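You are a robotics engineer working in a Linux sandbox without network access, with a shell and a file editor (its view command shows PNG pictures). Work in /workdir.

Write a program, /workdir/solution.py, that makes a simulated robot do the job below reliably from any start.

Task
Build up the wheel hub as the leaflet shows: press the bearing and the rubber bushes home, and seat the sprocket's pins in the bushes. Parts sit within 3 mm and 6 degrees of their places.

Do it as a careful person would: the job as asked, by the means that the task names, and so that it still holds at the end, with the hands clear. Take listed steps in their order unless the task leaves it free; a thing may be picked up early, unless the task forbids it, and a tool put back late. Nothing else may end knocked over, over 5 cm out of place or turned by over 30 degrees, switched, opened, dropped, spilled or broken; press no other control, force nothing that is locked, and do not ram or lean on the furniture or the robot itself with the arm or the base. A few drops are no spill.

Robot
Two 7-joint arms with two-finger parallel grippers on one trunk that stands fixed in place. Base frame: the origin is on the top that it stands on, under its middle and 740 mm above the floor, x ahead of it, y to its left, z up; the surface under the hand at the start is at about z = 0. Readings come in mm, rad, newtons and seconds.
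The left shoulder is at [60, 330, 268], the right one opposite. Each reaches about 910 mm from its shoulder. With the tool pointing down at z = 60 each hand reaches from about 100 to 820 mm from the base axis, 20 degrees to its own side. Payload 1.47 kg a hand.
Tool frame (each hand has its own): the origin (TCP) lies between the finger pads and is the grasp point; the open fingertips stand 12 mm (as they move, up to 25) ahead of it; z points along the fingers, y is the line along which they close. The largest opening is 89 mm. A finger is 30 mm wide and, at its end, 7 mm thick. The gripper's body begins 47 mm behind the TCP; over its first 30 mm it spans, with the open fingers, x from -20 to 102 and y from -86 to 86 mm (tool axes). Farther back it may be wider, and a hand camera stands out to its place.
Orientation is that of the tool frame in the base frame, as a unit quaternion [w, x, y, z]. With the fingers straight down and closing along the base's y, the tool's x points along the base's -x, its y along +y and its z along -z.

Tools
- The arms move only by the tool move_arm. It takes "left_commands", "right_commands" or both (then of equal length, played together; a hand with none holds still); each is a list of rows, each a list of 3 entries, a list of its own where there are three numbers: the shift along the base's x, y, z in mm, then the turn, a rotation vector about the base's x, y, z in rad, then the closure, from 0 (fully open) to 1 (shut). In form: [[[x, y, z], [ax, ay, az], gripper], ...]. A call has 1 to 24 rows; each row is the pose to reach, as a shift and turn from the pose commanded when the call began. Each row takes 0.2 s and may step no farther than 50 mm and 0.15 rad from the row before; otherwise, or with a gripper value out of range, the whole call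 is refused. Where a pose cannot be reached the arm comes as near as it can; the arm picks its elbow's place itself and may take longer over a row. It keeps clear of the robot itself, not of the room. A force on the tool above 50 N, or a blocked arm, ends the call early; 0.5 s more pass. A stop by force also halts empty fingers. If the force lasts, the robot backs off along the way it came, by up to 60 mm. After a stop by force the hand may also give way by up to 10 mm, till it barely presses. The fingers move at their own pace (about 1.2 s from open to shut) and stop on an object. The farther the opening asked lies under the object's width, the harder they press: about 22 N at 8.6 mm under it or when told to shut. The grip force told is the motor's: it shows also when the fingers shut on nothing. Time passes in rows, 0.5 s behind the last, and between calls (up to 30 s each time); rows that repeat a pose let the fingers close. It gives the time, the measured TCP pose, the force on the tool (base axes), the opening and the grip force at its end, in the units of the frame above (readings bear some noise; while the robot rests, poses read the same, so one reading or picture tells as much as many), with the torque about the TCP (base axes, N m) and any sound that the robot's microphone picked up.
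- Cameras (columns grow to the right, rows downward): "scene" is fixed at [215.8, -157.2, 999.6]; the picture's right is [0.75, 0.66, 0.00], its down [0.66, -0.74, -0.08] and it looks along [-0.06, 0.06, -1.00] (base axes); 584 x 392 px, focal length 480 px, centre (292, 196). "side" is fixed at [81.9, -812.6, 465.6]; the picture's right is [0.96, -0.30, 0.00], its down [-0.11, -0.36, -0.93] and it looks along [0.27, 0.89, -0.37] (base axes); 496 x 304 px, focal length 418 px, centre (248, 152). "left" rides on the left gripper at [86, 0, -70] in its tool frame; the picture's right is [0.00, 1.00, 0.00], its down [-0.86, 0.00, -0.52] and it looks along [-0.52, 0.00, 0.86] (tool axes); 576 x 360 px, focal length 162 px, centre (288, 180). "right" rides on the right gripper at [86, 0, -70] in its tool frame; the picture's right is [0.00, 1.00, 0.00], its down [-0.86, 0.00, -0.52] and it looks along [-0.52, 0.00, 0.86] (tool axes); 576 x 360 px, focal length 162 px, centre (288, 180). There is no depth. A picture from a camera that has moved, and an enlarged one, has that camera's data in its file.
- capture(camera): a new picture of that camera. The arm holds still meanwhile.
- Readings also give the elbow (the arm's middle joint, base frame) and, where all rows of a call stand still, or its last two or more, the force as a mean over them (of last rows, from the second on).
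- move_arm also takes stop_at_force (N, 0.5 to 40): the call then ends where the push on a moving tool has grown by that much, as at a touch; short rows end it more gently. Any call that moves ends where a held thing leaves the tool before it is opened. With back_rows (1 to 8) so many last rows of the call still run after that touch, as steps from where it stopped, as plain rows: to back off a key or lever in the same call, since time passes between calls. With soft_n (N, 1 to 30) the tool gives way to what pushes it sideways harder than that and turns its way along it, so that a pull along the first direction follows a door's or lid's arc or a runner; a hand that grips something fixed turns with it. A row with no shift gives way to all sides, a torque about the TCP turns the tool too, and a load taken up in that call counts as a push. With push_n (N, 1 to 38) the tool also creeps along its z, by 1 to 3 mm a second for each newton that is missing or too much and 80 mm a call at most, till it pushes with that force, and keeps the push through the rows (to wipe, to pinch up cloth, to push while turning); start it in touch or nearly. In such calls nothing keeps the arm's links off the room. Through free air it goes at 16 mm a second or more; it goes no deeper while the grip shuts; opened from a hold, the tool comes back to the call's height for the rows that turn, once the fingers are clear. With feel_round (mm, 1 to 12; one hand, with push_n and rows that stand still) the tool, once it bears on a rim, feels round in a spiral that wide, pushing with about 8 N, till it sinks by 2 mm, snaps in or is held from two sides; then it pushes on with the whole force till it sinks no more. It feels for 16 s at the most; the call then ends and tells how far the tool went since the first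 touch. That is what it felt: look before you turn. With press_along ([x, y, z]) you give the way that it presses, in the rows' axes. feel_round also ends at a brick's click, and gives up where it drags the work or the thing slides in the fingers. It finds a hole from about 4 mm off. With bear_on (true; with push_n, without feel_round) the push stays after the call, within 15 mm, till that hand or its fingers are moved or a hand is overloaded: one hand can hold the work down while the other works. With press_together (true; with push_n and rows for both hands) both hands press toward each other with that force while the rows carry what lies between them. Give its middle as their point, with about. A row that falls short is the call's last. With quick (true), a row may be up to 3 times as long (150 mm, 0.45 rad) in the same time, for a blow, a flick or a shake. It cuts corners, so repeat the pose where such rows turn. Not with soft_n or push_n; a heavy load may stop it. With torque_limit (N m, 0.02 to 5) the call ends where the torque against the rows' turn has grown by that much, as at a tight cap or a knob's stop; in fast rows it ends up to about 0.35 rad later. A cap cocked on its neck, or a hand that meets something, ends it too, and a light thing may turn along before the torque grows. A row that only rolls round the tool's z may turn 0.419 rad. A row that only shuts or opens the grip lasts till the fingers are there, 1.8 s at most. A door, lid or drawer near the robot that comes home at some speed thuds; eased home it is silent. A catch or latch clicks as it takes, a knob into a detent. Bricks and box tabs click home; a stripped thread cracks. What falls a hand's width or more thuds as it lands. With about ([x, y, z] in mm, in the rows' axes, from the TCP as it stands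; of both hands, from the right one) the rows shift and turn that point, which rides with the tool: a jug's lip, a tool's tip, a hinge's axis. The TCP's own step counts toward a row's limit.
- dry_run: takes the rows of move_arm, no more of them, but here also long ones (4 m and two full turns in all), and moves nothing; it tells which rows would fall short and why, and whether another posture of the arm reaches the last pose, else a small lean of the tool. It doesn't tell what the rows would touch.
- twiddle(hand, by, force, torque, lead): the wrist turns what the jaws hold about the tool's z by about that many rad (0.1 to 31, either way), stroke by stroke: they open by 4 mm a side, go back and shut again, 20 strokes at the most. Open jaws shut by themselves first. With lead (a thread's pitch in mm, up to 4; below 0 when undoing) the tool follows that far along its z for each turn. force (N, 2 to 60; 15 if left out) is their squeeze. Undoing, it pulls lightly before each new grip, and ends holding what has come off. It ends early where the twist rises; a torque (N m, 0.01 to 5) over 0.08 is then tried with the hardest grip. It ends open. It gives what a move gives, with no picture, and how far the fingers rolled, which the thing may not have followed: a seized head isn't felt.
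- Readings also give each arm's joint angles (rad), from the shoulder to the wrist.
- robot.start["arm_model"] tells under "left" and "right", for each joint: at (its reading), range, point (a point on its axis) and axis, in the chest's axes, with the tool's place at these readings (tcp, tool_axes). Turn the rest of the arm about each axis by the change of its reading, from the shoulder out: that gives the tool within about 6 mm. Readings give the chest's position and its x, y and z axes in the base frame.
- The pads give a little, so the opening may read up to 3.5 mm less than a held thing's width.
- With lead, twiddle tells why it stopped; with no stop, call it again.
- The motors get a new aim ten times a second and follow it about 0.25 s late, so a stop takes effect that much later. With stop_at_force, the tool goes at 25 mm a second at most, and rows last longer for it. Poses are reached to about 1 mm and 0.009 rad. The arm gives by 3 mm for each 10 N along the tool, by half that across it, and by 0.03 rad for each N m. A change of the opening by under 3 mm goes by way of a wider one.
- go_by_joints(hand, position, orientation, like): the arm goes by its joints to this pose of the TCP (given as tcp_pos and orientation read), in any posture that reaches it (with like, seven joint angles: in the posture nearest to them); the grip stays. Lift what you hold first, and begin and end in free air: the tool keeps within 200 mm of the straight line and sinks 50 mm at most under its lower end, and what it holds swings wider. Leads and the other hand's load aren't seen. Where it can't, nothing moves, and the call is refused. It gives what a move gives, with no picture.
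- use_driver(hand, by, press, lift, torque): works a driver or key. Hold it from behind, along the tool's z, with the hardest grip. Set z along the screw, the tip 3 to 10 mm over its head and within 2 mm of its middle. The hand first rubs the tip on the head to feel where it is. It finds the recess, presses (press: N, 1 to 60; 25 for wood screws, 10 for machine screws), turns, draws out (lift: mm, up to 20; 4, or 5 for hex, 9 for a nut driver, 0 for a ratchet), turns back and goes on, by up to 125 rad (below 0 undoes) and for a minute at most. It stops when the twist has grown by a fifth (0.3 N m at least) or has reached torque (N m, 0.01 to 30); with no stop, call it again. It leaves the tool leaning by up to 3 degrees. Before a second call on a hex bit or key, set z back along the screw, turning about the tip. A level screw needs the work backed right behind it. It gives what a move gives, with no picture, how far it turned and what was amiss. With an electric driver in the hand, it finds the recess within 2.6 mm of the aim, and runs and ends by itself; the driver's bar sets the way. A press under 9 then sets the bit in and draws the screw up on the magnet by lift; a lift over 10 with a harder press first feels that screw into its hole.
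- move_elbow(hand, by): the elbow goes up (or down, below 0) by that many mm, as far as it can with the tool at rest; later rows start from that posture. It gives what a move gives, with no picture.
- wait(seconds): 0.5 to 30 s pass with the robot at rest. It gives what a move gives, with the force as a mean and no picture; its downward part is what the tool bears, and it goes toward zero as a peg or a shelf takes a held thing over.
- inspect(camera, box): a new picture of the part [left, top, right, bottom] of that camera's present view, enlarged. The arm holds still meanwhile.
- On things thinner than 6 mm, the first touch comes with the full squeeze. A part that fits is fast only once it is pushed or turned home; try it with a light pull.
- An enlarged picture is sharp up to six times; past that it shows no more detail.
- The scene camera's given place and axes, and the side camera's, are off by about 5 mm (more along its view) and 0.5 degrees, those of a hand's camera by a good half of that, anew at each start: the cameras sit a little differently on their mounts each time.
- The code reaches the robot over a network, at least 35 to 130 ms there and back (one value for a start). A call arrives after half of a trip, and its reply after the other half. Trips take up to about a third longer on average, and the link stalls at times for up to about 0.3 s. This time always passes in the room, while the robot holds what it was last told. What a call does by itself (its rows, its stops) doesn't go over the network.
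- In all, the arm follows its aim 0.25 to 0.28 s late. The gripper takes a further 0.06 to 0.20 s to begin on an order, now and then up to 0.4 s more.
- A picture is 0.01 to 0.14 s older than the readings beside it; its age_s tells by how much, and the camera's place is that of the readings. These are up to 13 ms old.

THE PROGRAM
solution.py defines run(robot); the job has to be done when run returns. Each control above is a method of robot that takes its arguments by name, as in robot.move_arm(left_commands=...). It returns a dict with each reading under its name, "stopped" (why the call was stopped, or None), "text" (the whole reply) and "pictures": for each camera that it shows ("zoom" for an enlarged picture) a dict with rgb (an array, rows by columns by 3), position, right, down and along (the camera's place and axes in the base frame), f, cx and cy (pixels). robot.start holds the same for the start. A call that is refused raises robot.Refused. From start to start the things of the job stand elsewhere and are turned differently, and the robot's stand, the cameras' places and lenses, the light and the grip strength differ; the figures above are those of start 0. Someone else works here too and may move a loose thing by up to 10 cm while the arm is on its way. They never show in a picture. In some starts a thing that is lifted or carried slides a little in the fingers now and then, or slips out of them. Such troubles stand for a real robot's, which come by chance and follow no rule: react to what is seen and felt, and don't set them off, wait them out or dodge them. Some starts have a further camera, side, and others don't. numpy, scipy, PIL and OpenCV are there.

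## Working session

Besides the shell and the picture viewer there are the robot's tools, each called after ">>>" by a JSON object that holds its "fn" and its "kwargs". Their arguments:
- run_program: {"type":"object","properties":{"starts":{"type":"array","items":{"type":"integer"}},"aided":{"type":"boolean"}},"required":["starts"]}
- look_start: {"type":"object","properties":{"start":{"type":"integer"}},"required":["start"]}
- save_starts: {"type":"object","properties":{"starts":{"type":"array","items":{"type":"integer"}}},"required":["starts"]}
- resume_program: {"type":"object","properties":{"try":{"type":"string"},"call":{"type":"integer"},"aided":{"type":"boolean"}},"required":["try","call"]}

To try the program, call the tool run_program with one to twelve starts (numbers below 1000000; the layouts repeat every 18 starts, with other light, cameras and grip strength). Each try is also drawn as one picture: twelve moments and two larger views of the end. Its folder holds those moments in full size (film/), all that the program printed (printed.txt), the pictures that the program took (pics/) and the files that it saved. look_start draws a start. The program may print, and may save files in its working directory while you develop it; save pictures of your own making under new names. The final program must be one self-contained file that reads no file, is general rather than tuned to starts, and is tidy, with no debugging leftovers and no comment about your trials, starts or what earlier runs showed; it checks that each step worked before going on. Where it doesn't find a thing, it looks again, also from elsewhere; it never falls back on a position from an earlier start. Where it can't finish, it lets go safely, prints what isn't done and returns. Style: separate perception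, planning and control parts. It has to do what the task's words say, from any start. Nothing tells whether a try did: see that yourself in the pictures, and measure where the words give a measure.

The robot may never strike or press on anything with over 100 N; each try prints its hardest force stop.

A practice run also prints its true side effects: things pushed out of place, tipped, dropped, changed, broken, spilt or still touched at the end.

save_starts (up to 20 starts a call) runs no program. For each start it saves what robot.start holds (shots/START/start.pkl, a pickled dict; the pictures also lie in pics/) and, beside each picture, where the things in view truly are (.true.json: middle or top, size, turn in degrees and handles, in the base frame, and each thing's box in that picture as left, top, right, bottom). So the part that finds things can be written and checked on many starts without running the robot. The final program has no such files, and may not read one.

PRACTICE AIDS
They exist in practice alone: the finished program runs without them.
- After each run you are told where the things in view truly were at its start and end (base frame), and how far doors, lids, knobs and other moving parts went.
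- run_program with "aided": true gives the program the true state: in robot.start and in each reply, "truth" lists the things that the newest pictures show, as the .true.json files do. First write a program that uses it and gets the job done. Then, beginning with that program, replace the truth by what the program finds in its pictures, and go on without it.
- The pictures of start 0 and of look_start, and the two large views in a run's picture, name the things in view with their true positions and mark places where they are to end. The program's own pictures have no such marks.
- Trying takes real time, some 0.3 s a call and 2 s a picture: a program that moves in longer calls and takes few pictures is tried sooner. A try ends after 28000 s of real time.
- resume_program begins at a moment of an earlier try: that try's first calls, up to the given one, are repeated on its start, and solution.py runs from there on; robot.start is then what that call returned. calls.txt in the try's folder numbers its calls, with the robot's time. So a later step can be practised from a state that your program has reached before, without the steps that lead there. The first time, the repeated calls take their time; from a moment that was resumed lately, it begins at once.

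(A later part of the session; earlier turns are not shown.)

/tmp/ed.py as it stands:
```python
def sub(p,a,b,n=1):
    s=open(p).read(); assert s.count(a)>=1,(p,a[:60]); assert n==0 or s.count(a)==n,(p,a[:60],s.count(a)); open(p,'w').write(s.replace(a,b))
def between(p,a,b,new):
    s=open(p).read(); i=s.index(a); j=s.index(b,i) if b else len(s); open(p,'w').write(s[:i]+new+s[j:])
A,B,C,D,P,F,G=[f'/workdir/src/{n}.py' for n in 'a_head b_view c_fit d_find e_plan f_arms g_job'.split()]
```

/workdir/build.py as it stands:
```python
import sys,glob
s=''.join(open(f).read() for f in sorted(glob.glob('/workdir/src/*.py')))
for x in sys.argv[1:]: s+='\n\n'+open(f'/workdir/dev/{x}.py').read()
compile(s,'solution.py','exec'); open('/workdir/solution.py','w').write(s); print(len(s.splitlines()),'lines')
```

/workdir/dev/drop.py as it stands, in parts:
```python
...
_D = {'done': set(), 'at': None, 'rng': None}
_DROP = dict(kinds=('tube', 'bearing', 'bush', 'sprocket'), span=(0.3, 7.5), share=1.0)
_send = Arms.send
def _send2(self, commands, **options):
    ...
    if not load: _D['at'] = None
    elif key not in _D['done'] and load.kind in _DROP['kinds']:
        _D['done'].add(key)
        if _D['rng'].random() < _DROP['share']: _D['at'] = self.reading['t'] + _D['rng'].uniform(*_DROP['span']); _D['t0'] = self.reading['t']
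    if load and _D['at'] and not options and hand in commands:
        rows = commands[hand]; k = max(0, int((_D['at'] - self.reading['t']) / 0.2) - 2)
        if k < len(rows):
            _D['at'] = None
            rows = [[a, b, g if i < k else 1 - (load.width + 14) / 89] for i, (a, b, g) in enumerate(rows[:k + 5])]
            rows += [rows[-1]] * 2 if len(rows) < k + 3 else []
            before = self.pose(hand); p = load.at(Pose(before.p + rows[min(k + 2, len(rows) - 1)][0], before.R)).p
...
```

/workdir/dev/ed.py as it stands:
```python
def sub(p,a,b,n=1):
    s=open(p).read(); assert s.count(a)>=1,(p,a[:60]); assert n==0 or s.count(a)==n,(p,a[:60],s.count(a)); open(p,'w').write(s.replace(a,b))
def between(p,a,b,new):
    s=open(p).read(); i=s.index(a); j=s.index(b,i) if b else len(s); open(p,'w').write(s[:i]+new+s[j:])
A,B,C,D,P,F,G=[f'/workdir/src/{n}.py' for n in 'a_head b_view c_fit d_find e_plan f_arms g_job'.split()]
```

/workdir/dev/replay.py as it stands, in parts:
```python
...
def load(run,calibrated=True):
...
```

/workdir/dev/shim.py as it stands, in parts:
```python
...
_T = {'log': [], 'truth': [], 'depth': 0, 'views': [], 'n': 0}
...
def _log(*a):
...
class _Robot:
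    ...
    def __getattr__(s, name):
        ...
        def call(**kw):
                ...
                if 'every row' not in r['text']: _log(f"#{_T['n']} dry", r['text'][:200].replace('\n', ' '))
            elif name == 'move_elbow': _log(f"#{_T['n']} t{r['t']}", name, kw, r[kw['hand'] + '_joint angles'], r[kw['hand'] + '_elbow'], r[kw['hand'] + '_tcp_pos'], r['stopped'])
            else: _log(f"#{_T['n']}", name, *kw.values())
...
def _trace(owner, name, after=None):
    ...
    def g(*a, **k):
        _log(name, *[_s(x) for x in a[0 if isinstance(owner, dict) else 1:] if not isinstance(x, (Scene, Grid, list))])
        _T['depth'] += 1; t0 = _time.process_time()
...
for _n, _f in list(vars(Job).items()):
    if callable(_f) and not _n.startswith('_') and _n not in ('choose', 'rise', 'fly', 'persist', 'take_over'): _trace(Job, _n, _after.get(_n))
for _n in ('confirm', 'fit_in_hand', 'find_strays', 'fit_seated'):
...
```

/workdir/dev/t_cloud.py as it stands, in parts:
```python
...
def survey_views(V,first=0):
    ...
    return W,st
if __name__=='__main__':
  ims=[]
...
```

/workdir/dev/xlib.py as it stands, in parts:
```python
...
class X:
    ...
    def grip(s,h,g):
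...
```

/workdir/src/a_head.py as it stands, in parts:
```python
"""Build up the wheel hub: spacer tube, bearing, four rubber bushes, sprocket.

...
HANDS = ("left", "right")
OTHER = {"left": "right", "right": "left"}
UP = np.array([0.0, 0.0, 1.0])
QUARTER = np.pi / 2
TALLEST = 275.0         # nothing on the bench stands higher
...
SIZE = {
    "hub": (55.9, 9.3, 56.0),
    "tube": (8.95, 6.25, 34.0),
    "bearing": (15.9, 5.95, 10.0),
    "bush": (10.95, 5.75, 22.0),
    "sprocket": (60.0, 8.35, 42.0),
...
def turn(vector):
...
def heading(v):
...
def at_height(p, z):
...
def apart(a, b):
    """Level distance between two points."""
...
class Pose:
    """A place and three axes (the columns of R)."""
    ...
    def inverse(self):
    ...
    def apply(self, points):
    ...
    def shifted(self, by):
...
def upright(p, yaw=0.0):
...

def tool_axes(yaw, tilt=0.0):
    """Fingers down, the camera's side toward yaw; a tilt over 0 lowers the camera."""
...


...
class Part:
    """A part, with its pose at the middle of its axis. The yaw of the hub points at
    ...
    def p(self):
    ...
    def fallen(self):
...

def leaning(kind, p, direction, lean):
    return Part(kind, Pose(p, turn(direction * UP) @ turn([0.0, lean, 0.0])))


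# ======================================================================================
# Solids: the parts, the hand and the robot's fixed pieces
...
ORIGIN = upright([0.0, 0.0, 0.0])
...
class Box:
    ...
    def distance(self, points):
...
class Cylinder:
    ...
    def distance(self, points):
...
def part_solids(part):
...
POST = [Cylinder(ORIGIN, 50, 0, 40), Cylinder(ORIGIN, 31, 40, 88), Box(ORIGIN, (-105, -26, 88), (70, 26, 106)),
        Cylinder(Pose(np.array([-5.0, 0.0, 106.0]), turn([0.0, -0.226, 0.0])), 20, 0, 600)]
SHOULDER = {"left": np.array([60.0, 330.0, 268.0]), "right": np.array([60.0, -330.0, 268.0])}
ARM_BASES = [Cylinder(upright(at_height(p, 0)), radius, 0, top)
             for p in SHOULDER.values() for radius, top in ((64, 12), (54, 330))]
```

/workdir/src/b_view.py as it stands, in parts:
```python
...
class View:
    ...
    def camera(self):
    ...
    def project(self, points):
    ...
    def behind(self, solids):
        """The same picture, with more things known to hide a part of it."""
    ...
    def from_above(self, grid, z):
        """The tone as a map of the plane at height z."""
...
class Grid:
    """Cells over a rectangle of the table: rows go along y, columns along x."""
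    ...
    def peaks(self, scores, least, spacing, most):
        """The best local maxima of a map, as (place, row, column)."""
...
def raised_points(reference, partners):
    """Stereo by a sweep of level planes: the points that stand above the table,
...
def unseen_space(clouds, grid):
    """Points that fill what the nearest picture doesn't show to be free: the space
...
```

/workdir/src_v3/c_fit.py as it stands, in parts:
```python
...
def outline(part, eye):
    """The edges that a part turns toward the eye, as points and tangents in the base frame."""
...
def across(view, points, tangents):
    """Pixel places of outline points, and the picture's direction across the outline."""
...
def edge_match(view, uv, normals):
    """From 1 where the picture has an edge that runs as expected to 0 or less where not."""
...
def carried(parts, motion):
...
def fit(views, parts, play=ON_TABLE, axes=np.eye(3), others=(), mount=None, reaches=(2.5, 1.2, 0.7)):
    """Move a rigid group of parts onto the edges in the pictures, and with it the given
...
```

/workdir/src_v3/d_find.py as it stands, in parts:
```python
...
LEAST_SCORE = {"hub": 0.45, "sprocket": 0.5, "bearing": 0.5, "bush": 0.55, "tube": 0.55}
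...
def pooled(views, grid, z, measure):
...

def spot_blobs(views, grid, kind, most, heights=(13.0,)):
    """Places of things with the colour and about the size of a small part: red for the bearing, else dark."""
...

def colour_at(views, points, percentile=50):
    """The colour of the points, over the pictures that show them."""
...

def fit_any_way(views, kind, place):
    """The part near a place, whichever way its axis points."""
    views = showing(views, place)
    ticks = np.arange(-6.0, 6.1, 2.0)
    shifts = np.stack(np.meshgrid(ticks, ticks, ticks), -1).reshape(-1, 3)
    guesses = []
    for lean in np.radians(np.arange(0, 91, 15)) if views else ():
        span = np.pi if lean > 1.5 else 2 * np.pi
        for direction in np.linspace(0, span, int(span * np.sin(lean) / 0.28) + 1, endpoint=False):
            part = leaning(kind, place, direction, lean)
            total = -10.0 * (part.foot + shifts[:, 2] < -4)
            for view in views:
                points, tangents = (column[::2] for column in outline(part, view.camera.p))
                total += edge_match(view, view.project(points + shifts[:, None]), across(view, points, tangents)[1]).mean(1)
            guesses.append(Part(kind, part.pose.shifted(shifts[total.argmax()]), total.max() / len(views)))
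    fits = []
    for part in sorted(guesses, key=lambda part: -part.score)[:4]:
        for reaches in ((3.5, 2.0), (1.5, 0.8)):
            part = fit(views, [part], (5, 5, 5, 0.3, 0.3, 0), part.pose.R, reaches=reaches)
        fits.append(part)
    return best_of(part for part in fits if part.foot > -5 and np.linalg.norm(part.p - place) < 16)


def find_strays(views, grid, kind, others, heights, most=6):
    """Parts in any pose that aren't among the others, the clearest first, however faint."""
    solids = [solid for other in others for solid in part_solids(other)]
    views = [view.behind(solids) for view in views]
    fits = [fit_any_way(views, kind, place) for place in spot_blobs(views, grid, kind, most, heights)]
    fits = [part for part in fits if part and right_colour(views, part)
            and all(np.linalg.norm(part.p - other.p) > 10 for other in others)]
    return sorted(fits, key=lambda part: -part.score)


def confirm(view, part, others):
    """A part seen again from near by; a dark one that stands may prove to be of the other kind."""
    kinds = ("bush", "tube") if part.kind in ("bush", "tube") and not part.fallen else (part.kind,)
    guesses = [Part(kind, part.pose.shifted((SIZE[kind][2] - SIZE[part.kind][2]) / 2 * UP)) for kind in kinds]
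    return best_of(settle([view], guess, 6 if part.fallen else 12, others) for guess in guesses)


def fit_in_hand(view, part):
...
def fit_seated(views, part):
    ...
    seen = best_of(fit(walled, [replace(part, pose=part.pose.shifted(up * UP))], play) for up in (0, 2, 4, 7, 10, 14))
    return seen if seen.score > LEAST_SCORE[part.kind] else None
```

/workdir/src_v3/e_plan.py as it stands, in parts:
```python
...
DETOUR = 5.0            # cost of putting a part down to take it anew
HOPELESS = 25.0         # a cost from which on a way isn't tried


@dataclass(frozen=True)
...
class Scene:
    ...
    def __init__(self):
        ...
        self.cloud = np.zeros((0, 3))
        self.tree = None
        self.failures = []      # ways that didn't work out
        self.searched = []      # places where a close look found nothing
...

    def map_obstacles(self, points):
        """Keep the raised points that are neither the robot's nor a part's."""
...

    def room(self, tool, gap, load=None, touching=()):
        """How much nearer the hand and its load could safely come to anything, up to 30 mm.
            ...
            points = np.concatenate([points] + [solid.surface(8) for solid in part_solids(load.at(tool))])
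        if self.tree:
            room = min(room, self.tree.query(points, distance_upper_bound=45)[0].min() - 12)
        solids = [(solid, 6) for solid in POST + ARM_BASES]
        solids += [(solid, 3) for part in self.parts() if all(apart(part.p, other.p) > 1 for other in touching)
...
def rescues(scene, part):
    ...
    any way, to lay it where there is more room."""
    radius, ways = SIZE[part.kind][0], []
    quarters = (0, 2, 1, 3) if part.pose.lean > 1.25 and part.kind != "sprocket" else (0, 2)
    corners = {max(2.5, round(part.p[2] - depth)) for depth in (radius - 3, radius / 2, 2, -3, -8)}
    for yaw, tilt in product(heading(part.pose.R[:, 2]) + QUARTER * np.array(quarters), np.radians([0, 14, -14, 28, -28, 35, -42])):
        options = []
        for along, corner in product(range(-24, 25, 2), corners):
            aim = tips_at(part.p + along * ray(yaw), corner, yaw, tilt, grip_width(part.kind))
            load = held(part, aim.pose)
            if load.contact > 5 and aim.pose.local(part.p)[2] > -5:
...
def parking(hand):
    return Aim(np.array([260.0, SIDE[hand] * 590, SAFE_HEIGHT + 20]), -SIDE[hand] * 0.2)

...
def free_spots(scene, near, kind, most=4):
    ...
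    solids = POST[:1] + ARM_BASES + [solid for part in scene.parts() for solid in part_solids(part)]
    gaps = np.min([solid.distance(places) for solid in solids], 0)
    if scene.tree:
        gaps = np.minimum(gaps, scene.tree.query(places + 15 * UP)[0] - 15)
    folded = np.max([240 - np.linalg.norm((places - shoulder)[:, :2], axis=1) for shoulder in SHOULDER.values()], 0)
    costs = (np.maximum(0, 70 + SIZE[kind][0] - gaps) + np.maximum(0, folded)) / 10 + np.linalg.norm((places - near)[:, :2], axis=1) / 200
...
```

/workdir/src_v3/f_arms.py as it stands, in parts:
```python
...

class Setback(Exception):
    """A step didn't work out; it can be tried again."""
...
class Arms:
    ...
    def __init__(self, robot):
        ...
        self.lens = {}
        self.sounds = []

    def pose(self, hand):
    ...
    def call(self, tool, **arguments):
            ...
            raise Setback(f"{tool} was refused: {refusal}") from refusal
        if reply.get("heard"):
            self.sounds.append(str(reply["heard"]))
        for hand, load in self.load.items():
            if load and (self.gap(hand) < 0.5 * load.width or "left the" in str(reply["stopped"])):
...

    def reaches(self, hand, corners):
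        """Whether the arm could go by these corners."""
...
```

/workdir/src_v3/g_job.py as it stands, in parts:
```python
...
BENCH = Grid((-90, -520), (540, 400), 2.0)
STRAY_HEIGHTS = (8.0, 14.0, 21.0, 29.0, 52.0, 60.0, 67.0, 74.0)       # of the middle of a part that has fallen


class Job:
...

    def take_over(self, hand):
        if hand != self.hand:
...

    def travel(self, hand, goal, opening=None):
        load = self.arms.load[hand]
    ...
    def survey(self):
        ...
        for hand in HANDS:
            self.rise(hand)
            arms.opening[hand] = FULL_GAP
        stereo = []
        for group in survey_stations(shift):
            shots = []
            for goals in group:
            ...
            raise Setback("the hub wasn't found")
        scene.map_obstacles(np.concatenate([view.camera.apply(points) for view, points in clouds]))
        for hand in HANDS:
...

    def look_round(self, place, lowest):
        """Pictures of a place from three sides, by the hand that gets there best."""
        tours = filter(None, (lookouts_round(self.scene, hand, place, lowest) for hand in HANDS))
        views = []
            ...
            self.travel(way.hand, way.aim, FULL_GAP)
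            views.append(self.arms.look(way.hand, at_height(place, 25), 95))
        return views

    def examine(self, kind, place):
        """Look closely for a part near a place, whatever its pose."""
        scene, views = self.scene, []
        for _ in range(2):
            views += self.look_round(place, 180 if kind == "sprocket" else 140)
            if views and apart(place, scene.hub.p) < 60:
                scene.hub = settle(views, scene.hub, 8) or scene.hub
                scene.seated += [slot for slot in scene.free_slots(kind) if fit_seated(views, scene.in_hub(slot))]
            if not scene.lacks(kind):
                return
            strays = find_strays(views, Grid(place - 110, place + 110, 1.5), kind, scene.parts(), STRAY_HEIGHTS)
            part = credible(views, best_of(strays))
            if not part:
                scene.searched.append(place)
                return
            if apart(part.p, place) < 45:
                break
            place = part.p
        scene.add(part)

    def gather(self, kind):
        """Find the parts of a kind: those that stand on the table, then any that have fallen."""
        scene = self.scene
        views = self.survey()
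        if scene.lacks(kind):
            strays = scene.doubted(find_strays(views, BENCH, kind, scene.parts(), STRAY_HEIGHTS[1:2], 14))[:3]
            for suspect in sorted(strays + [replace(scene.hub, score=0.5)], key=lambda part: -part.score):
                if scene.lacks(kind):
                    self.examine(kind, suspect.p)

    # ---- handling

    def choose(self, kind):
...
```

```bash
cd /workdir && python3 - <<'EOF'
import pickle, numpy as np
np.set_printoptions(precision=2,suppress=True,linewidth=200)
s=pickle.load(open('shots/0/start.pkl','rb'))
for h in ('left','right'):
    m=s['arm_model'][h]; print(h, type(m), m.keys() if hasattr(m,'keys') else '')
    for k,v in m.items(): 
        if isinstance(v,list) and isinstance(v[0],dict):
            for j in v: print('  ',j)
        else: print('  ',k,v)
for k in (0,5,8,13): 
    s=pickle.load(open(f'shots/{k}/start.pkl','rb')); print(s['left_joint angles'],s['right_joint angles'],s['left_tcp_pos'],s['right_tcp_pos'])
EOF
```

```text
left <class 'dict'> dict_keys(['at', 'range', 'point', 'axis', 'slides', 'tcp', 'tool_axes'])
   at [0.86481, -0.30561, -0.20787, 2.08916, -0.06388, 1.35228, -2.46091]
   range [[-3.05433, 3.05433], [-2.02458, 2.05949], [-3.05433, 3.05433], [-0.05236, 3.15905], [-3.05433, 3.05433], [-1.65806, 3.10669], [-3.05433, 3.05433]]
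   point [[60.0, 330.0, 0.0], [60.0, 330.0, 0.0], [2.8, 397.1, 279.5], [42.8, 366.8, 294.9], [318.9, 149.8, 296.2], [318.9, 149.8, 296.2], [378.0, 102.1, 199.2]]
   axis [[0.0, 0.0, -1.0], [0.761, 0.6488, 0.0], [0.1952, -0.2289, -0.9537], [0.6169, 0.7846, -0.0621], [-0.759, 0.6139, 0.2168], [0.6289, 0.7775, 0.0003], [-0.0002, -0.0002, 1.0]]
   slides [False, False, False, False, False, False, False]
   tcp [378.1, 102.1, 49.4]
   tool_axes [[-1.0, -0.0004, -0.0002], [-0.0004, 1.0, 0.0002], [0.0002, 0.0002, -1.0]]
right <class 'dict'> dict_keys(['at', 'range', 'point', 'axis', 'slides', 'tcp', 'tool_axes'])
   at [1.25297, -0.83392, -0.68557, 2.19004, -0.48956, 1.64759, -2.43229]
   range [[-3.05433, 3.05433], [-2.02458, 2.05949], [-3.05433, 3.05433], [-0.05236, 3.15905], [-3.05433, 3.05433], [-1.65806, 3.10669], [-3.05433, 3.05433]]
   point [[60.0, -330.0, 0.0], [60.0, -330.0, 0.0], [-7.8, -536.1, 196.9], [32.3, -520.6, 227.0], [311.1, -329.2, 321.5], [311.1, -329.2, 321.5], [368.8, -279.6, 224.5]]
   axis [[0.0, 0.0, 1.0], [-0.9499, 0.3124, 0.0], [-0.2314, -0.7036, 0.6719], [-0.6024, 0.6459, 0.4689], [0.7564, 0.6496, 0.0768], [-0.6516, 0.7586, 0.0001], [-0.0001, 0.0, -1.0]]
   slides [False, False, False, False, False, False, False]
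   tcp [368.8, -279.6, 74.7]
   tool_axes [[-1.0, -0.0004, 0.0001], [-0.0004, 1.0, 0.0], [-0.0001, 0.0, -1.0]]
[0.866, -0.305, -0.208, 2.089, -0.065, 1.353, -2.461] [1.253, -0.834, -0.686, 2.19, -0.489, 1.648, -2.433] [378.0, 102.2, 317.2] [368.7, -279.6, 342.8]
[0.695, -0.213, -0.023, 1.887, -0.005, 1.47, -2.468] [1.072, -0.728, -0.426, 2.213, -0.279, 1.609, -2.409] [384.4, 73.5, 361.0] [325.5, -217.6, 359.0]
[0.768, -0.311, -0.129, 2.044, -0.04, 1.405, -2.489] [1.297, -0.738, -0.761, 2.243, -0.485, 1.492, -2.417] [377.0, 106.2, 336.3] [390.0, -249.3, 304.9]
[0.843, 0.145, 0.063, 1.585, -0.009, 1.412, -2.236] [-1.004, -0.599, 0.593, 2.323, 0.33, 1.346, 2.569] [383.7, -77.4, 326.3] [387.3, -414.8, 282.7]
```

```bash
cd /workdir && cat > /tmp/e2.py <<'EOF'
from ed import *
# ---- perception
between(D,"def spot_blobs(","def colour_at(",'''def spot_blobs(views, grid, kind, most, heights=(13.0,), under=None):
    """Places of things with the colour and about the size of a small part: red for the bearing, else dark.
    If the parts under them are given, only at heights at which they can rest."""
    def contrast(view, z):
        tone = view.from_above(grid, z)
        likeness = tone[..., 0] - tone[..., 1] if kind == "bearing" else -tone.max(2)
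        core = {"bearing": 13, "sprocket": 6}.get(kind, 9)
        return band_mean(likeness, 0, core, grid.cell) - band_mean(likeness, core + 6, core + 12, grid.cell)

    maps = np.array([pooled(views, grid, z, lambda view: contrast(view, z)) for z in heights])
    if under is not None:
        maps *= np.array([can_rest(grid.points(z), under) for z in heights])
    return [at_height(place, heights[maps[:, row, column].argmax()])
            for place, row, column in grid.peaks(maps.max(0), 0.08, 10, most)]


def ground(points, parts):
    """Height of what lies under the points: the table or the top of a part."""
    tops = [part.top * (np.linalg.norm((points - part.p)[..., :2], axis=-1) < SIZE[part.kind][0] + 2) for part in parts]
    return np.max(tops + [np.zeros(points.shape[:-1])], 0)


def can_rest(points, parts):
    """Whether the middle of a small part could be there: on what lies under it, or sunk into a hole of it."""
    return np.abs(points[..., 2] - ground(points, parts) - 3) < 19


''')
between(D,"def fit_any_way(","def confirm(",'''def fit_any_way(views, kind, place):
    """The part near a place, whichever way its axis points. The sprocket's place is that of its bore's mouth."""
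    def match(part, shifts):
        edges = [(view, *(column[::2] for column in outline(part, view.camera.p))) for view in views]
        return np.mean([edge_match(view, view.project(points + shifts[:, None]), across(view, points, tangents)[1]).mean(1)
                        for view, points, tangents in edges], 0)

    views, geared = showing(views, place), kind == "sprocket"
    mouth = SIZE[kind][2] / 2 * geared
    ticks = np.arange(-6.0, 6.1, 2.0)
    shifts = np.stack(np.meshgrid(ticks, ticks, ticks), -1).reshape(-1, 3)
    guesses = []
    for lean in np.radians(np.arange(0, 43, 6) if geared else np.arange(0, 91, 15)) if views else ():
        span = np.pi if lean > 1.5 else 2 * np.pi
        for direction in np.linspace(0, span, int(span * np.sin(lean) / (0.12 if geared else 0.28)) + 1, endpoint=False):
            part = carried([leaning(kind, ORIGIN.p, direction, lean)], upright(place))[0]
            part = Part(kind, part.pose @ upright(-mouth * UP))
            total = match(part, shifts) - 10.0 * (part.foot + shifts[:, 2] < -4 - 8 * geared)
            guesses.append(Part(kind, part.pose.shifted(shifts[total.argmax()]), total.max()))
    fits = []
    for part in sorted(guesses, key=lambda part: -part.score)[:4]:
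        for reaches in ((3.5, 2.0), (1.5, 0.8)):
            if geared:
                twists = [Part(kind, part.pose @ upright(ORIGIN.p, yaw)) for yaw in np.linspace(0, QUARTER, 45, endpoint=False)]
                part = max(twists, key=lambda twist: match(twist, ORIGIN.p[None])[0])
            part = fit(views, [part], (5, 5, 5, 0.3, 0.3, 0.1 * geared), part.pose.R, reaches=reaches)
        fits.append(part)
    return best_of(part for part in fits if np.linalg.norm(part.pose.apply(mouth * UP) - place) < 16)


def find_strays(views, grid, kind, others, clear, hints=()):
    """Parts in any pose that aren't among the others, however faint. clear tells where one could be."""
    def rests(part):
        return kind == "sprocket" or can_rest(part.p, others) and -5 < part.foot < ground(part.p, others) + 4

    views = [view.behind([solid for other in others for solid in part_solids(other)]) for view in views]
    if kind == "sprocket":
        places = spot_blobs(views, grid, kind, 40, np.arange(40.0, 106.0, 8.0))
    else:
        places = spot_blobs(views, grid, kind, 60, (8.0, 14.0, 21.0, 29.0, 52.0, 60.0, 67.0, 74.0), others)
    fits = [fit_any_way(views, kind, place) for place in [*hints, *filter(clear, places)][:12]]
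    return [part for part in fits if part and clear(part.p) and rests(part) and right_colour(views, part)
            and all(np.linalg.norm(part.p - other.p) > 10 for other in others)]


''')
sub(D,'''            part = carried([leaning(kind, ORIGIN.p, direction, lean)], upright(place))[0]
            part = Part(kind, part.pose @ upright(-mouth * UP))
''','''            part = Part(kind, leaning(place, direction, lean) @ upright(-mouth * UP))
''')
sub(A,'''def leaning(kind, p, direction, lean):
    return Part(kind, Pose(p, turn(direction * UP) @ turn([0.0, lean, 0.0])))


''','')
sub(A,'''def tool_axes(yaw''','''def leaning(p, direction, lean):
    return Pose(p, turn(direction * UP) @ turn([0.0, lean, 0.0]))


def tool_axes(yaw''')
sub(D,"return seen if seen.score > LEAST_SCORE[part.kind] else None","return seen if seen.score > LEAST_SCORE[part.kind] and seen.p[2] > part.p[2] - 2 else None")
# ---- planning
sub(P,"        self.tree = None\n","        self.unseen = np.zeros((0, 3))\n        self.tree = None\n")
between(P,"    def map_obstacles(","    def room(",'''    def clear(self, place):
        """Whether a place has nothing tall right over it, and isn't in the robot."""
        return (self.tree.query(at_height(place, max(place[2] + 30, 60)))[0] > 16
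                and all(solid.distance(place) > 3 for solid in POST + ARM_BASES))

    def map_obstacles(self, clouds):
        """Keep the raised points that are neither the robot's nor a part's. clouds: (view, points in its frame)."""
        clouds = [(view, view.camera.apply(points)) for view, points in clouds]
        self.unseen = unseen_space(clouds, AHEAD)
        points = np.concatenate([points for _, points in clouds])
        for solid in POST:
            points = points[solid.distance(points) > 15]
        for shoulder in SHOULDER.values():
            points = points[np.hypot(*(points - shoulder)[:, :2].T) > np.interp(points[:, 2], [120, 220], [85, 170])]
        cells, counts = np.unique(np.round(points / 5).astype(int), axis=0, return_counts=True)
        self.cloud = 5.0 * cells[counts > 1]
        self.explain(self.parts())

    def explain(self, parts):
        """Take the points of these parts out of the obstacles, and stand the rest on the table."""
        for part in parts:
            self.cloud, self.unseen = (points[np.hypot(*(points - part.p)[:, :2].T) > footprint(part) + 12]
                                       for points in (self.cloud, self.unseen))
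        if len(self.cloud):
            self.cloud = self.cloud[cKDTree(self.cloud).query_ball_point(self.cloud, 13, return_length=True) >= 8]
        columns = [self.cloud - drop * UP for drop in np.arange(0, TALLEST, 10)]
        self.tree = cKDTree(np.unique(np.concatenate([self.unseen] + [column[column[:, 2] > 0] for column in columns]), axis=0))

''')
sub(P,'''        if self.tree:
            room = min(room, self.tree.query(points, distance_upper_bound=45)[0].min() - 12)
''','''        room = min(room, self.tree.query(points, distance_upper_bound=45)[0].min() - 12)
''')
sub(P,'''    gaps = np.min([solid.distance(places) for solid in solids], 0)
    if scene.tree:
        gaps = np.minimum(gaps, scene.tree.query(places + 15 * UP)[0] - 15)
''','''    gaps = np.min([scene.tree.query(places + 15 * UP)[0] - 15] + [solid.distance(places) for solid in solids], 0)
''')
sub(P,"        self.tree = None\n","        self.tree = cKDTree(self.unseen)\n")
sub(P,"HOPELESS = 25.0         # a cost from which on a way isn't tried\n","HOPELESS = 25.0         # a cost from which on a way isn't tried\nAHEAD = Grid((230, -700), (750, 700), 15.0)     # where other things stand on the bench\n")
sub(P,'''    radius, ways = SIZE[part.kind][0], []
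    quarters = (0, 2, 1, 3) if part.pose.lean > 1.25 and part.kind != "sprocket" else (0, 2)
''','''    radius, ways = SIZE[part.kind][0], []
    if part.kind == "sprocket":
        direction = heading(part.pose.R[:, 2])
        tipping = leaning(part.p, direction, part.pose.lean) @ upright(part.p, direction).inverse()
        grips = [grip_aim(Part(part.kind, upright(part.p)), direction + half, tilt) for half in (0, np.pi) for tilt in TILTS[:5]]
        return rate(scene, [Aim.of(tipping @ grip.pose) for grip in grips], [62, 50], [part])
    quarters = (0, 2, 1, 3) if part.pose.lean > 1.25 else (0, 2)
''')
sub(P,"SIDE[hand] * 590, SAFE_HEIGHT + 20]","SIDE[hand] * 590, SAFE_HEIGHT + 80]")
# ---- arms
sub(F,"        self.sounds = []\n","")
sub(F,'''        if reply.get("heard"):
            self.sounds.append(str(reply["heard"]))
''','')
sub(F,'''    def reaches(''','''    def wound_up(self, hand):
        """Whether the shoulder or the wrist has come round to its far side, near the joints' ends."""
        angles = self.reading[hand + "_joint angles"]
        return max(abs(angles[2]), abs(angles[4])) > 1.7 or angles[5] < 0

    def unwind(self, hand, pose):
        x, y, z, w = Rotation.from_matrix(pose.R).as_quat().tolist()
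        self.call("go_by_joints", hand=hand, position=pose.p.tolist(), orientation=[w, x, y, z], like=NATURAL_JOINTS)

    def reaches(''')
sub(F,'''class Setback(Exception):''','''NATURAL_JOINTS = [0.0, -0.5, 0.0, 2.0, 0.0, 1.5, 0.0]      # elbow up, shoulder and wrist in the middle of their ranges


class Setback(Exception):''')
# ---- job
sub(G,"STRAY_HEIGHTS = (8.0, 14.0, 21.0, 29.0, 52.0, 60.0, 67.0, 74.0)       # of the middle of a part that has fallen\n","")
between(G,"    def take_over(","    def travel(",'''    def park(self, hand):
        """Out to its side, where the arm has room to take its natural posture again."""
        self.rise(hand)
        self.fly({hand: parking(hand)})
        if self.arms.wound_up(hand):
            self.arms.unwind(hand, parking(hand).pose)
        self.arms.lift_elbow(hand)

    def take_over(self, hand):
        if hand != self.hand:
            self.park(OTHER[hand])
            self.hand = hand
        if self.arms.wound_up(hand) and not self.arms.load[hand]:
            self.park(hand)

''')
sub(G,'''            self.rise(hand)
            arms.opening[hand] = FULL_GAP
''','''            self.rise(hand)
            arms.opening[hand] = FULL_GAP
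            if arms.wound_up(hand):
                self.park(hand)
''')
sub(G,"scene.map_obstacles(np.concatenate([view.camera.apply(points) for view, points in clouds]))","scene.map_obstacles(clouds)",2)
between(G,"    def examine(","    # ---- handling",'''    def examine(self, kind, place):
        """Look closely for a part near a place, whatever its pose."""
        scene, views = self.scene, []
        span = 2 * SIZE[kind][0] / 3 + 100
        for _ in range(2):
            views += self.look_round(place, span)
            if views and apart(place, scene.hub.p) < 60:
                scene.hub = settle(views, scene.hub, 8) or scene.hub
                scene.seated += [slot for slot in scene.free_slots(kind) if fit_seated(views, scene.in_hub(slot))]
            if not scene.lacks(kind):
                return
            strays = find_strays(views, Grid(place - span, place + span, 1.5), kind, scene.parts(), scene.clear, [place])
            part = credible(views, best_of(strays))
            if not part:
                scene.searched.append(place)
                return
            if apart(part.p, place) < 45:
                break
            place = part.p
        scene.add(part)

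    def gather(self, kind):
        """Find the parts of a kind: those that stand on the table, then any that have fallen."""
        scene = self.scene
        views = self.survey()
        if scene.lacks(kind):
            strays = scene.doubted(find_strays(views, BENCH, kind, scene.parts(), scene.clear))[:3]
            for suspect in sorted(strays + [replace(scene.hub, score=0.5)], key=lambda part: -part.score):
                if scene.lacks(kind):
                    self.examine(kind, suspect.p)

''')
sub(G,'''    def look_round(self, place, lowest):
        """Pictures of a place from three sides, by the hand that gets there best."""
        tours = filter(None, (lookouts_round(self.scene, hand, place, lowest) for hand in HANDS))''','''    def look_round(self, place, span):
        """Pictures of a place from three sides, by the hand that gets there best."""
        tours = filter(None, (lookouts_round(self.scene, hand, place, 1.3 * span) for hand in HANDS))''')
sub(G,"at_height(place, 25), 95))","at_height(place, 25), span - 12))")
EOF
python3 /tmp/e2.py && python3 build.py && cat > dev/t_stray.py <<'EOF'
from t_cloud import *
np.set_printoptions(precision=0,suppress=True)
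def scene_of(V,first):
    W,st=survey_views(V,first); sc=Scene(); sc.hub=find_flat(W,BENCH,'hub')
    asm=[p for p in W[-1].parts if p.kind!='hub' and apart(p.p,sc.hub.p)<45 and p.p[2]>25]
    sc.seated=carried(asm,sc.hub.pose.inverse())
    sc.loose=[p for p in find_parts(W,BENCH,sc.assembly())]
    sc.map_obstacles([(r,raised_points(r,p)) for r,p in st]); return W,sc
def rep(p,T):
    c=[t for t in T if NAME.get(t['name'])==p.kind]; d=min([np.linalg.norm(t['centre']-p.p) for t in c] or [99])
    return f"{p.p}l{np.degrees(p.pose.lean):.0f}s{p.score:.2f}"+('TRUE' if d<6 else '')
def surveys(V):
    ns=sorted(V); return [i for i,n in enumerate(ns) if V[n].tool.p[2]>330 and (i==0 or V[ns[i-1]].tool.p[2]<330 or (i>=12 and all(V[ns[j]].tool.p[2]>330 for j in range(i-12,i)) and False))]
if __name__=='__main__':
  for run in sys.argv[2:]:
    V,M=load(run); S=surveys(V)
    for f in eval(sys.argv[1]):
        if f>=len(S): continue
        W,sc=scene_of(V,S[f]); T=[t for v in W for t in v.truth]
        for kind in ('tube','bearing','bush','sprocket'):
            t0=time.time(); r=sc.doubted(find_strays(W,BENCH,kind,sc.parts(),sc.clear))
            print(run,f,kind,[rep(p,T) for p in r[:3]],f'{time.time()-t0:.0f}s',flush=True)
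EOF
(python3 dev/t_stray.py "[0,3]" 014_start0 > tmp/o1.txt 2>&1 &  python3 dev/t_stray.py "[0,2,3]" 014_start8 > tmp/o2.txt 2>&1; wait); sleep 20; cat tmp/o1.txt tmp/o2.txt
```

```text
1925 lines
014_start0 0 tube ['[105.  86.  23.]l19s0.53', '[ 310. -243.   44.]l19s0.49', '[154. -24.  25.]l25s0.40'] 19s
014_start0 0 bearing ['[249. 383.  11.]l29s0.52'] 23s
014_start0 0 bush ['[308. -71.  57.]l54s0.41', '[ 317. -240.   45.]l81s0.34', '[ -7. 304.  15.]l64s0.29'] 20s
014_start0 0 sprocket ['[299. -68.  41.]l19s0.18', '[247. -75.  44.]l30s0.16', '[256. -15.  43.]l18s0.15'] 66s
014_start0 3 tube ['[246. -75.  62.]l7s0.72', '[160.  43.  24.]l7s0.72', '[262.  74.  14.]l37s0.58'] 19s
014_start0 3 bearing ['[249. 382.  10.]l37s0.59'] 22s
014_start0 3 bush ['[ 310. -252.   53.]l84s0.51'] 15s
014_start0 3 sprocket ['[275. -31.  73.]l42s0.29', '[303. -21.  57.]l42s0.24', '[159. -30.  38.]l48s0.20'] 39s
014_start8 0 tube ['[156. -28.  58.]l43s0.49', '[375. 222.  25.]l18s0.46', '[170.  65.  22.]l18s0.43'] 21s
014_start8 0 bearing ['[249. 383.  12.]l38s0.53'] 24s
014_start8 0 bush ['[ 240. -240.   53.]l87s0.48', '[172.  71.  28.]l69s0.46', '[183. -78.  57.]l63s0.44'] 21s
014_start8 0 sprocket ['[141. -67.  40.]l9s0.19', '[ 258. -250.   19.]l8s0.15', '[174. -75.  41.]l25s0.14'] 76s
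014_start8 2 tube ['[166. -26.  53.]l62s0.54'] 24s
014_start8 2 bearing [] 26s
014_start8 2 bush ['[ 240. -239.   54.]l90s0.48', '[ -9. 307.  14.]l55s0.31', '[ 254. -253.   31.]l75s0.20'] 25s
014_start8 2 sprocket ['[133. -59.  36.]l37s0.22', '[153. -26.  33.]l9s0.16', '[105. -58.  37.]l25s0.13'] 70s
014_start8 3 tube ['[169.  69.  26.]l26s0.76', '[256. -80.  21.]l29s0.75', '[108. -59.  82.]l32s0.71'] 20s
014_start8 3 bearing ['[248. 384.   9.]l35s0.60'] 20s
014_start8 3 bush ['[109. -50.  63.]l29s0.83', '[ 128. -101.   55.]l62s0.60', '[ 237. -255.   56.]l80s0.44'] 18s
014_start8 3 sprocket ['[106. -82.  84.]l26s0.23', '[138. -56.  83.]l41s0.19', '[ 132. -104.   46.]l25s0.19'] 36s
```

```bash
cd /workdir && cat > /tmp/e3.py <<'EOF'
from ed import *
between(D,"    def rests(part):","    views = [view.behind(",'''    def rests(part):
        return kind == "sprocket" or can_rest(part.p, others) and -5 < part.foot < ground(part.p, others) + 4

    def distinct(part, other):
        return np.linalg.norm(part.p - other.p) > (13 if "bearing" in (kind, other.kind) else 18)

''')
sub(D,"all(np.linalg.norm(part.p - other.p) > 10 for other in others)]","all(distinct(part, other) for other in others)]")
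sub(D,"(column[::2] for column in outline(part, view.camera.p))","(column[::3 if geared else 2] for column in outline(part, view.camera.p))")
sub(D,"np.arange(0, 43, 6) if geared","np.arange(0, 43, 7) if geared")
sub(D,"(0.12 if geared else 0.28)","(0.14 if geared else 0.28)")
EOF
python3 /tmp/e3.py && python3 build.py && cat > dev/t_triple.py <<'EOF'
from t_stray import *
import re
def triples(run):
    L=open(f'/workdir/runs/{run}/trace.txt').read().split('\n'); out=[]
    for i,l in enumerate(L):
        m=re.match(r' *examine (\w+) \[(.*)\]',l)
        if m: kind=m.group(1)
        m=re.match(r' *look_round \[(.*?)\]',l)
        if m:
            ns=[]
            for k in L[i+1:i+40]:
                if 'views' in k or '!!' in k: break
                if 'inspect' in k: ns.append(int(re.search(r'#(\d+)',k).group(1)))
            if len(ns)==3: out.append((kind,np.array(m.group(1).split(),float),ns))
    return out
if __name__=='__main__':
  for run in sys.argv[1:]:
    V,M=load(run)
    for kind,place,ns in triples(run):
        if place[0]>450 or abs(place[1])>400: continue
        W=[V[n] for n in ns]; others=W[-1].parts; T=[t for v in W for t in v.truth]; span=2*SIZE[kind][0]/3+100
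        clear=lambda p: all(s.distance(p)>3 for s in POST+ARM_BASES)
        r=sorted(find_strays(W,Grid(place-span,place+span,1.5),kind,others,clear,[place]),key=lambda p:-p.score)
        hub=[p for p in others if p.kind=='hub'][0]; sc=Scene(); sc.hub=hub
        sc.seated=carried([p for p in others if p.kind!='hub' and apart(p.p,hub.p)<45 and p.p[2]>25],hub.pose.inverse())
        LEAST_SCORE[kind]-=1; fs=[fit_seated(W,sc.in_hub(s)) for s in sc.free_slots(kind)] if apart(place,hub.p)<60 else []; LEAST_SCORE[kind]+=1
        print(run[4:],ns[0],kind,[rep(p,T) for p in r[:3]],[f and round(f.score,2) for f in fs],flush=True)
EOF
(python3 dev/t_triple.py 014_start0 > tmp/o1.txt 2>&1 &  python3 dev/t_triple.py 014_start8 > tmp/o2.txt 2>&1; wait); cat tmp/o1.txt tmp/o2.txt
```

```text
1928 lines
start0 51 tube ['[110. -27.  17.]l1s0.83TRUE', '[210. -26.  12.]l80s0.42'] []
start0 58 tube ['[110. -28.  16.]l1s0.82TRUE', '[110. -28.  16.]l1s0.82TRUE', '[224. -62.  12.]l84s0.44'] []
start0 254 bush ['[265.  71.   9.]l89s0.79TRUE', '[265.  71.  10.]l89s0.79TRUE', '[283. -31.  72.]l34s0.73'] []
start0 261 bush ['[265.  71.  10.]l90s0.73TRUE', '[308. -72.  56.]l68s0.39', '[352. -20.  14.]l87s0.14'] [None, None, None]
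start0 303 bush ['[266.  68.  16.]l62s0.64', '[357. -36.  11.]l69s0.25'] [None, None, None]
start0 372 bush ['[265.  71.  10.]l89s0.72TRUE', '[251. -12.  57.]l52s0.53', '[229. -25.  67.]l81s0.33'] [None, None, None]
start0 413 bush ['[ 319. -248.   54.]l76s0.32', '[ 464. -201.   11.]l89s0.22', '[ 272. -251.   35.]l83s0.16'] []
start0 420 bush ['[265.  72.  10.]l90s0.73TRUE', '[307. -18.  53.]l20s0.56', '[305. -67.  53.]l9s0.52'] [None, None, None]
start0 459 bush ['[265.  72.  10.]l90s0.76TRUE', '[308. -16.  56.]l5s0.50', '[304. -72.  60.]l50s0.48'] [None, None, None]
start0 513 bush ['[265.  72.  10.]l89s0.76TRUE', '[306. -17.  53.]l15s0.56', '[304. -72.  59.]l51s0.49'] [None, None, None]
start8 409 bush ['[180. -74.  61.]l33s0.72TRUE', '[161. -23.  56.]l69s0.41', '[66. -8. 14.]l62s0.07'] [0.35, None]
start8 419 bush ['[113. -93.  70.]l15s0.65', '[19. 57. 15.]l87s0.05'] []
start8 453 bush ['[180. -74.  62.]l33s0.72TRUE', '[212. -96.  14.]l85s0.44', '[ 49. -22.  10.]l87s0.12'] [0.35, None]
start8 507 bush ['[304. -39.  10.]l89s0.87TRUE', '[304. -39.  10.]l89s0.87TRUE', '[187. -76.  67.]l53s0.46'] []
```

```bash
cd /workdir && python3 - <<'EOF'
s=open('dev/drop.py').read()
s=s.replace("_DROP = dict(kinds=('tube', 'bearing', 'bush', 'sprocket'), span=(0.3, 7.5), share=1.0)","_DROP = dict(share={'tube': .5, 'bearing': .6, 'bush': .3, 'sprocket': 1.0}, near=(15, 120))")
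s=s.replace("elif key not in _D['done'] and load.kind in _DROP['kinds']:","elif key not in _D['done']:")
s=s.replace("if _D['rng'].random() < _DROP['share']: _D['at'] = self.reading['t'] + _D['rng'].uniform(*_DROP['span']); _D['t0'] = self.reading['t']","if _D['rng'].random() < _DROP['share'][load.kind]: _D['at'] = _D['rng'].uniform(*_DROP['near']) + 30 * (load.kind == 'bush')")
s=s.replace("rows = commands[hand]; k = max(0, int((_D['at'] - self.reading['t']) / 0.2) - 2)","rows = commands[hand]; now = self.pose(hand)\n        ds = [apart(load.at(Pose(now.p + r[0], turn(r[1]) @ now.R)).p, job.scene.hub.p) for r in rows]\n        k = next((max(0, i - 1) for i, d in enumerate(ds) if d < _D['at']), 99)")
s=s.replace("if k < len(rows):\n            _D['at'] = None\n            rows = [[a, b, g if i < k else 1 - (load.width + 14) / 89] for i, (a, b, g) in enumerate(rows[:k + 5])]\n            rows += [rows[-1]] * 2 if len(rows) < k + 3 else []",
"if k < len(rows):\n            _D['at'] = None\n            rows = rows[:k + 2] + [rows[min(k + 1, len(rows) - 1)]] * 3\n            rows = [[a, b, g if i < k else 1 - (load.width + 14) / 89] for i, (a, b, g) in enumerate(rows)]")
open('dev/drop.py','w').write(s)
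s=open('dev/shim.py').read()
s=s.replace("elif name == 'move_elbow':","elif name == 'go_by_joints': _log(f\"#{_T['n']} t{r['t']}\", name, kw['hand'], r[kw['hand'] + '_joint angles'], r[kw['hand'] + '_tcp_pos'], r['stopped'])\n            elif name == 'move_elbow':")
s=s.replace("'persist', 'take_over')","'persist', 'take_over', 'park')")
s=s.replace("if not isinstance(x, (Scene, Grid, list))]","if not isinstance(x, (Scene, Grid, list)) and not callable(x)]")
open('dev/shim.py','w').write(s)
EOF
cat dev/drop.py | tail -22; python3 build.py shim
```

```text
    if _D['rng'] is None: _D['rng'] = np.random.default_rng(int(abs(self.robot.start['left_tcp_pos'][0] * 1000 + self.robot.start['pictures']['left']['rgb'].sum())))
    key = len(job.scene.seated)
    if not load: _D['at'] = None
    elif key not in _D['done']:
        _D['done'].add(key)
        if _D['rng'].random() < _DROP['share'][load.kind]: _D['at'] = _D['rng'].uniform(*_DROP['near']) + 30 * (load.kind == 'bush')
    if load and _D['at'] and not options and hand in commands:
        rows = commands[hand]; now = self.pose(hand)
        ds = [apart(load.at(Pose(now.p + r[0], turn(r[1]) @ now.R)).p, job.scene.hub.p) for r in rows]
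        k = next((max(0, i - 1) for i, d in enumerate(ds) if d < _D['at']), 99)
        if k < len(rows):
            _D['at'] = None
            rows = rows[:k + 2] + [rows[min(k + 1, len(rows) - 1)]] * 3
            rows = [[a, b, g if i < k else 1 - (load.width + 14) / 89] for i, (a, b, g) in enumerate(rows)]
            before = self.pose(hand); p = load.at(Pose(before.p + rows[min(k + 2, len(rows) - 1)][0], before.R)).p
            self.reading = self.robot.move_arm(**{hand + '_commands': rows[:24]})
            self.reading = self.robot.move_arm(**{hand + '_commands': [[[0, 0, 0], [0, 0, 0], 1.0]] * 2})
            _log('TESTDROP', load.kind, p, f'hubdist {apart(p, job.scene.hub.p):.0f}')
            self.load[hand] = None
            raise Dropped(f'test drop of {load.kind} at z{p[2]:.0f}, {apart(p, job.scene.hub.p):.0f} from hub')
    return _send(self, commands, **options)
Arms.send = _send2
2023 lines
```

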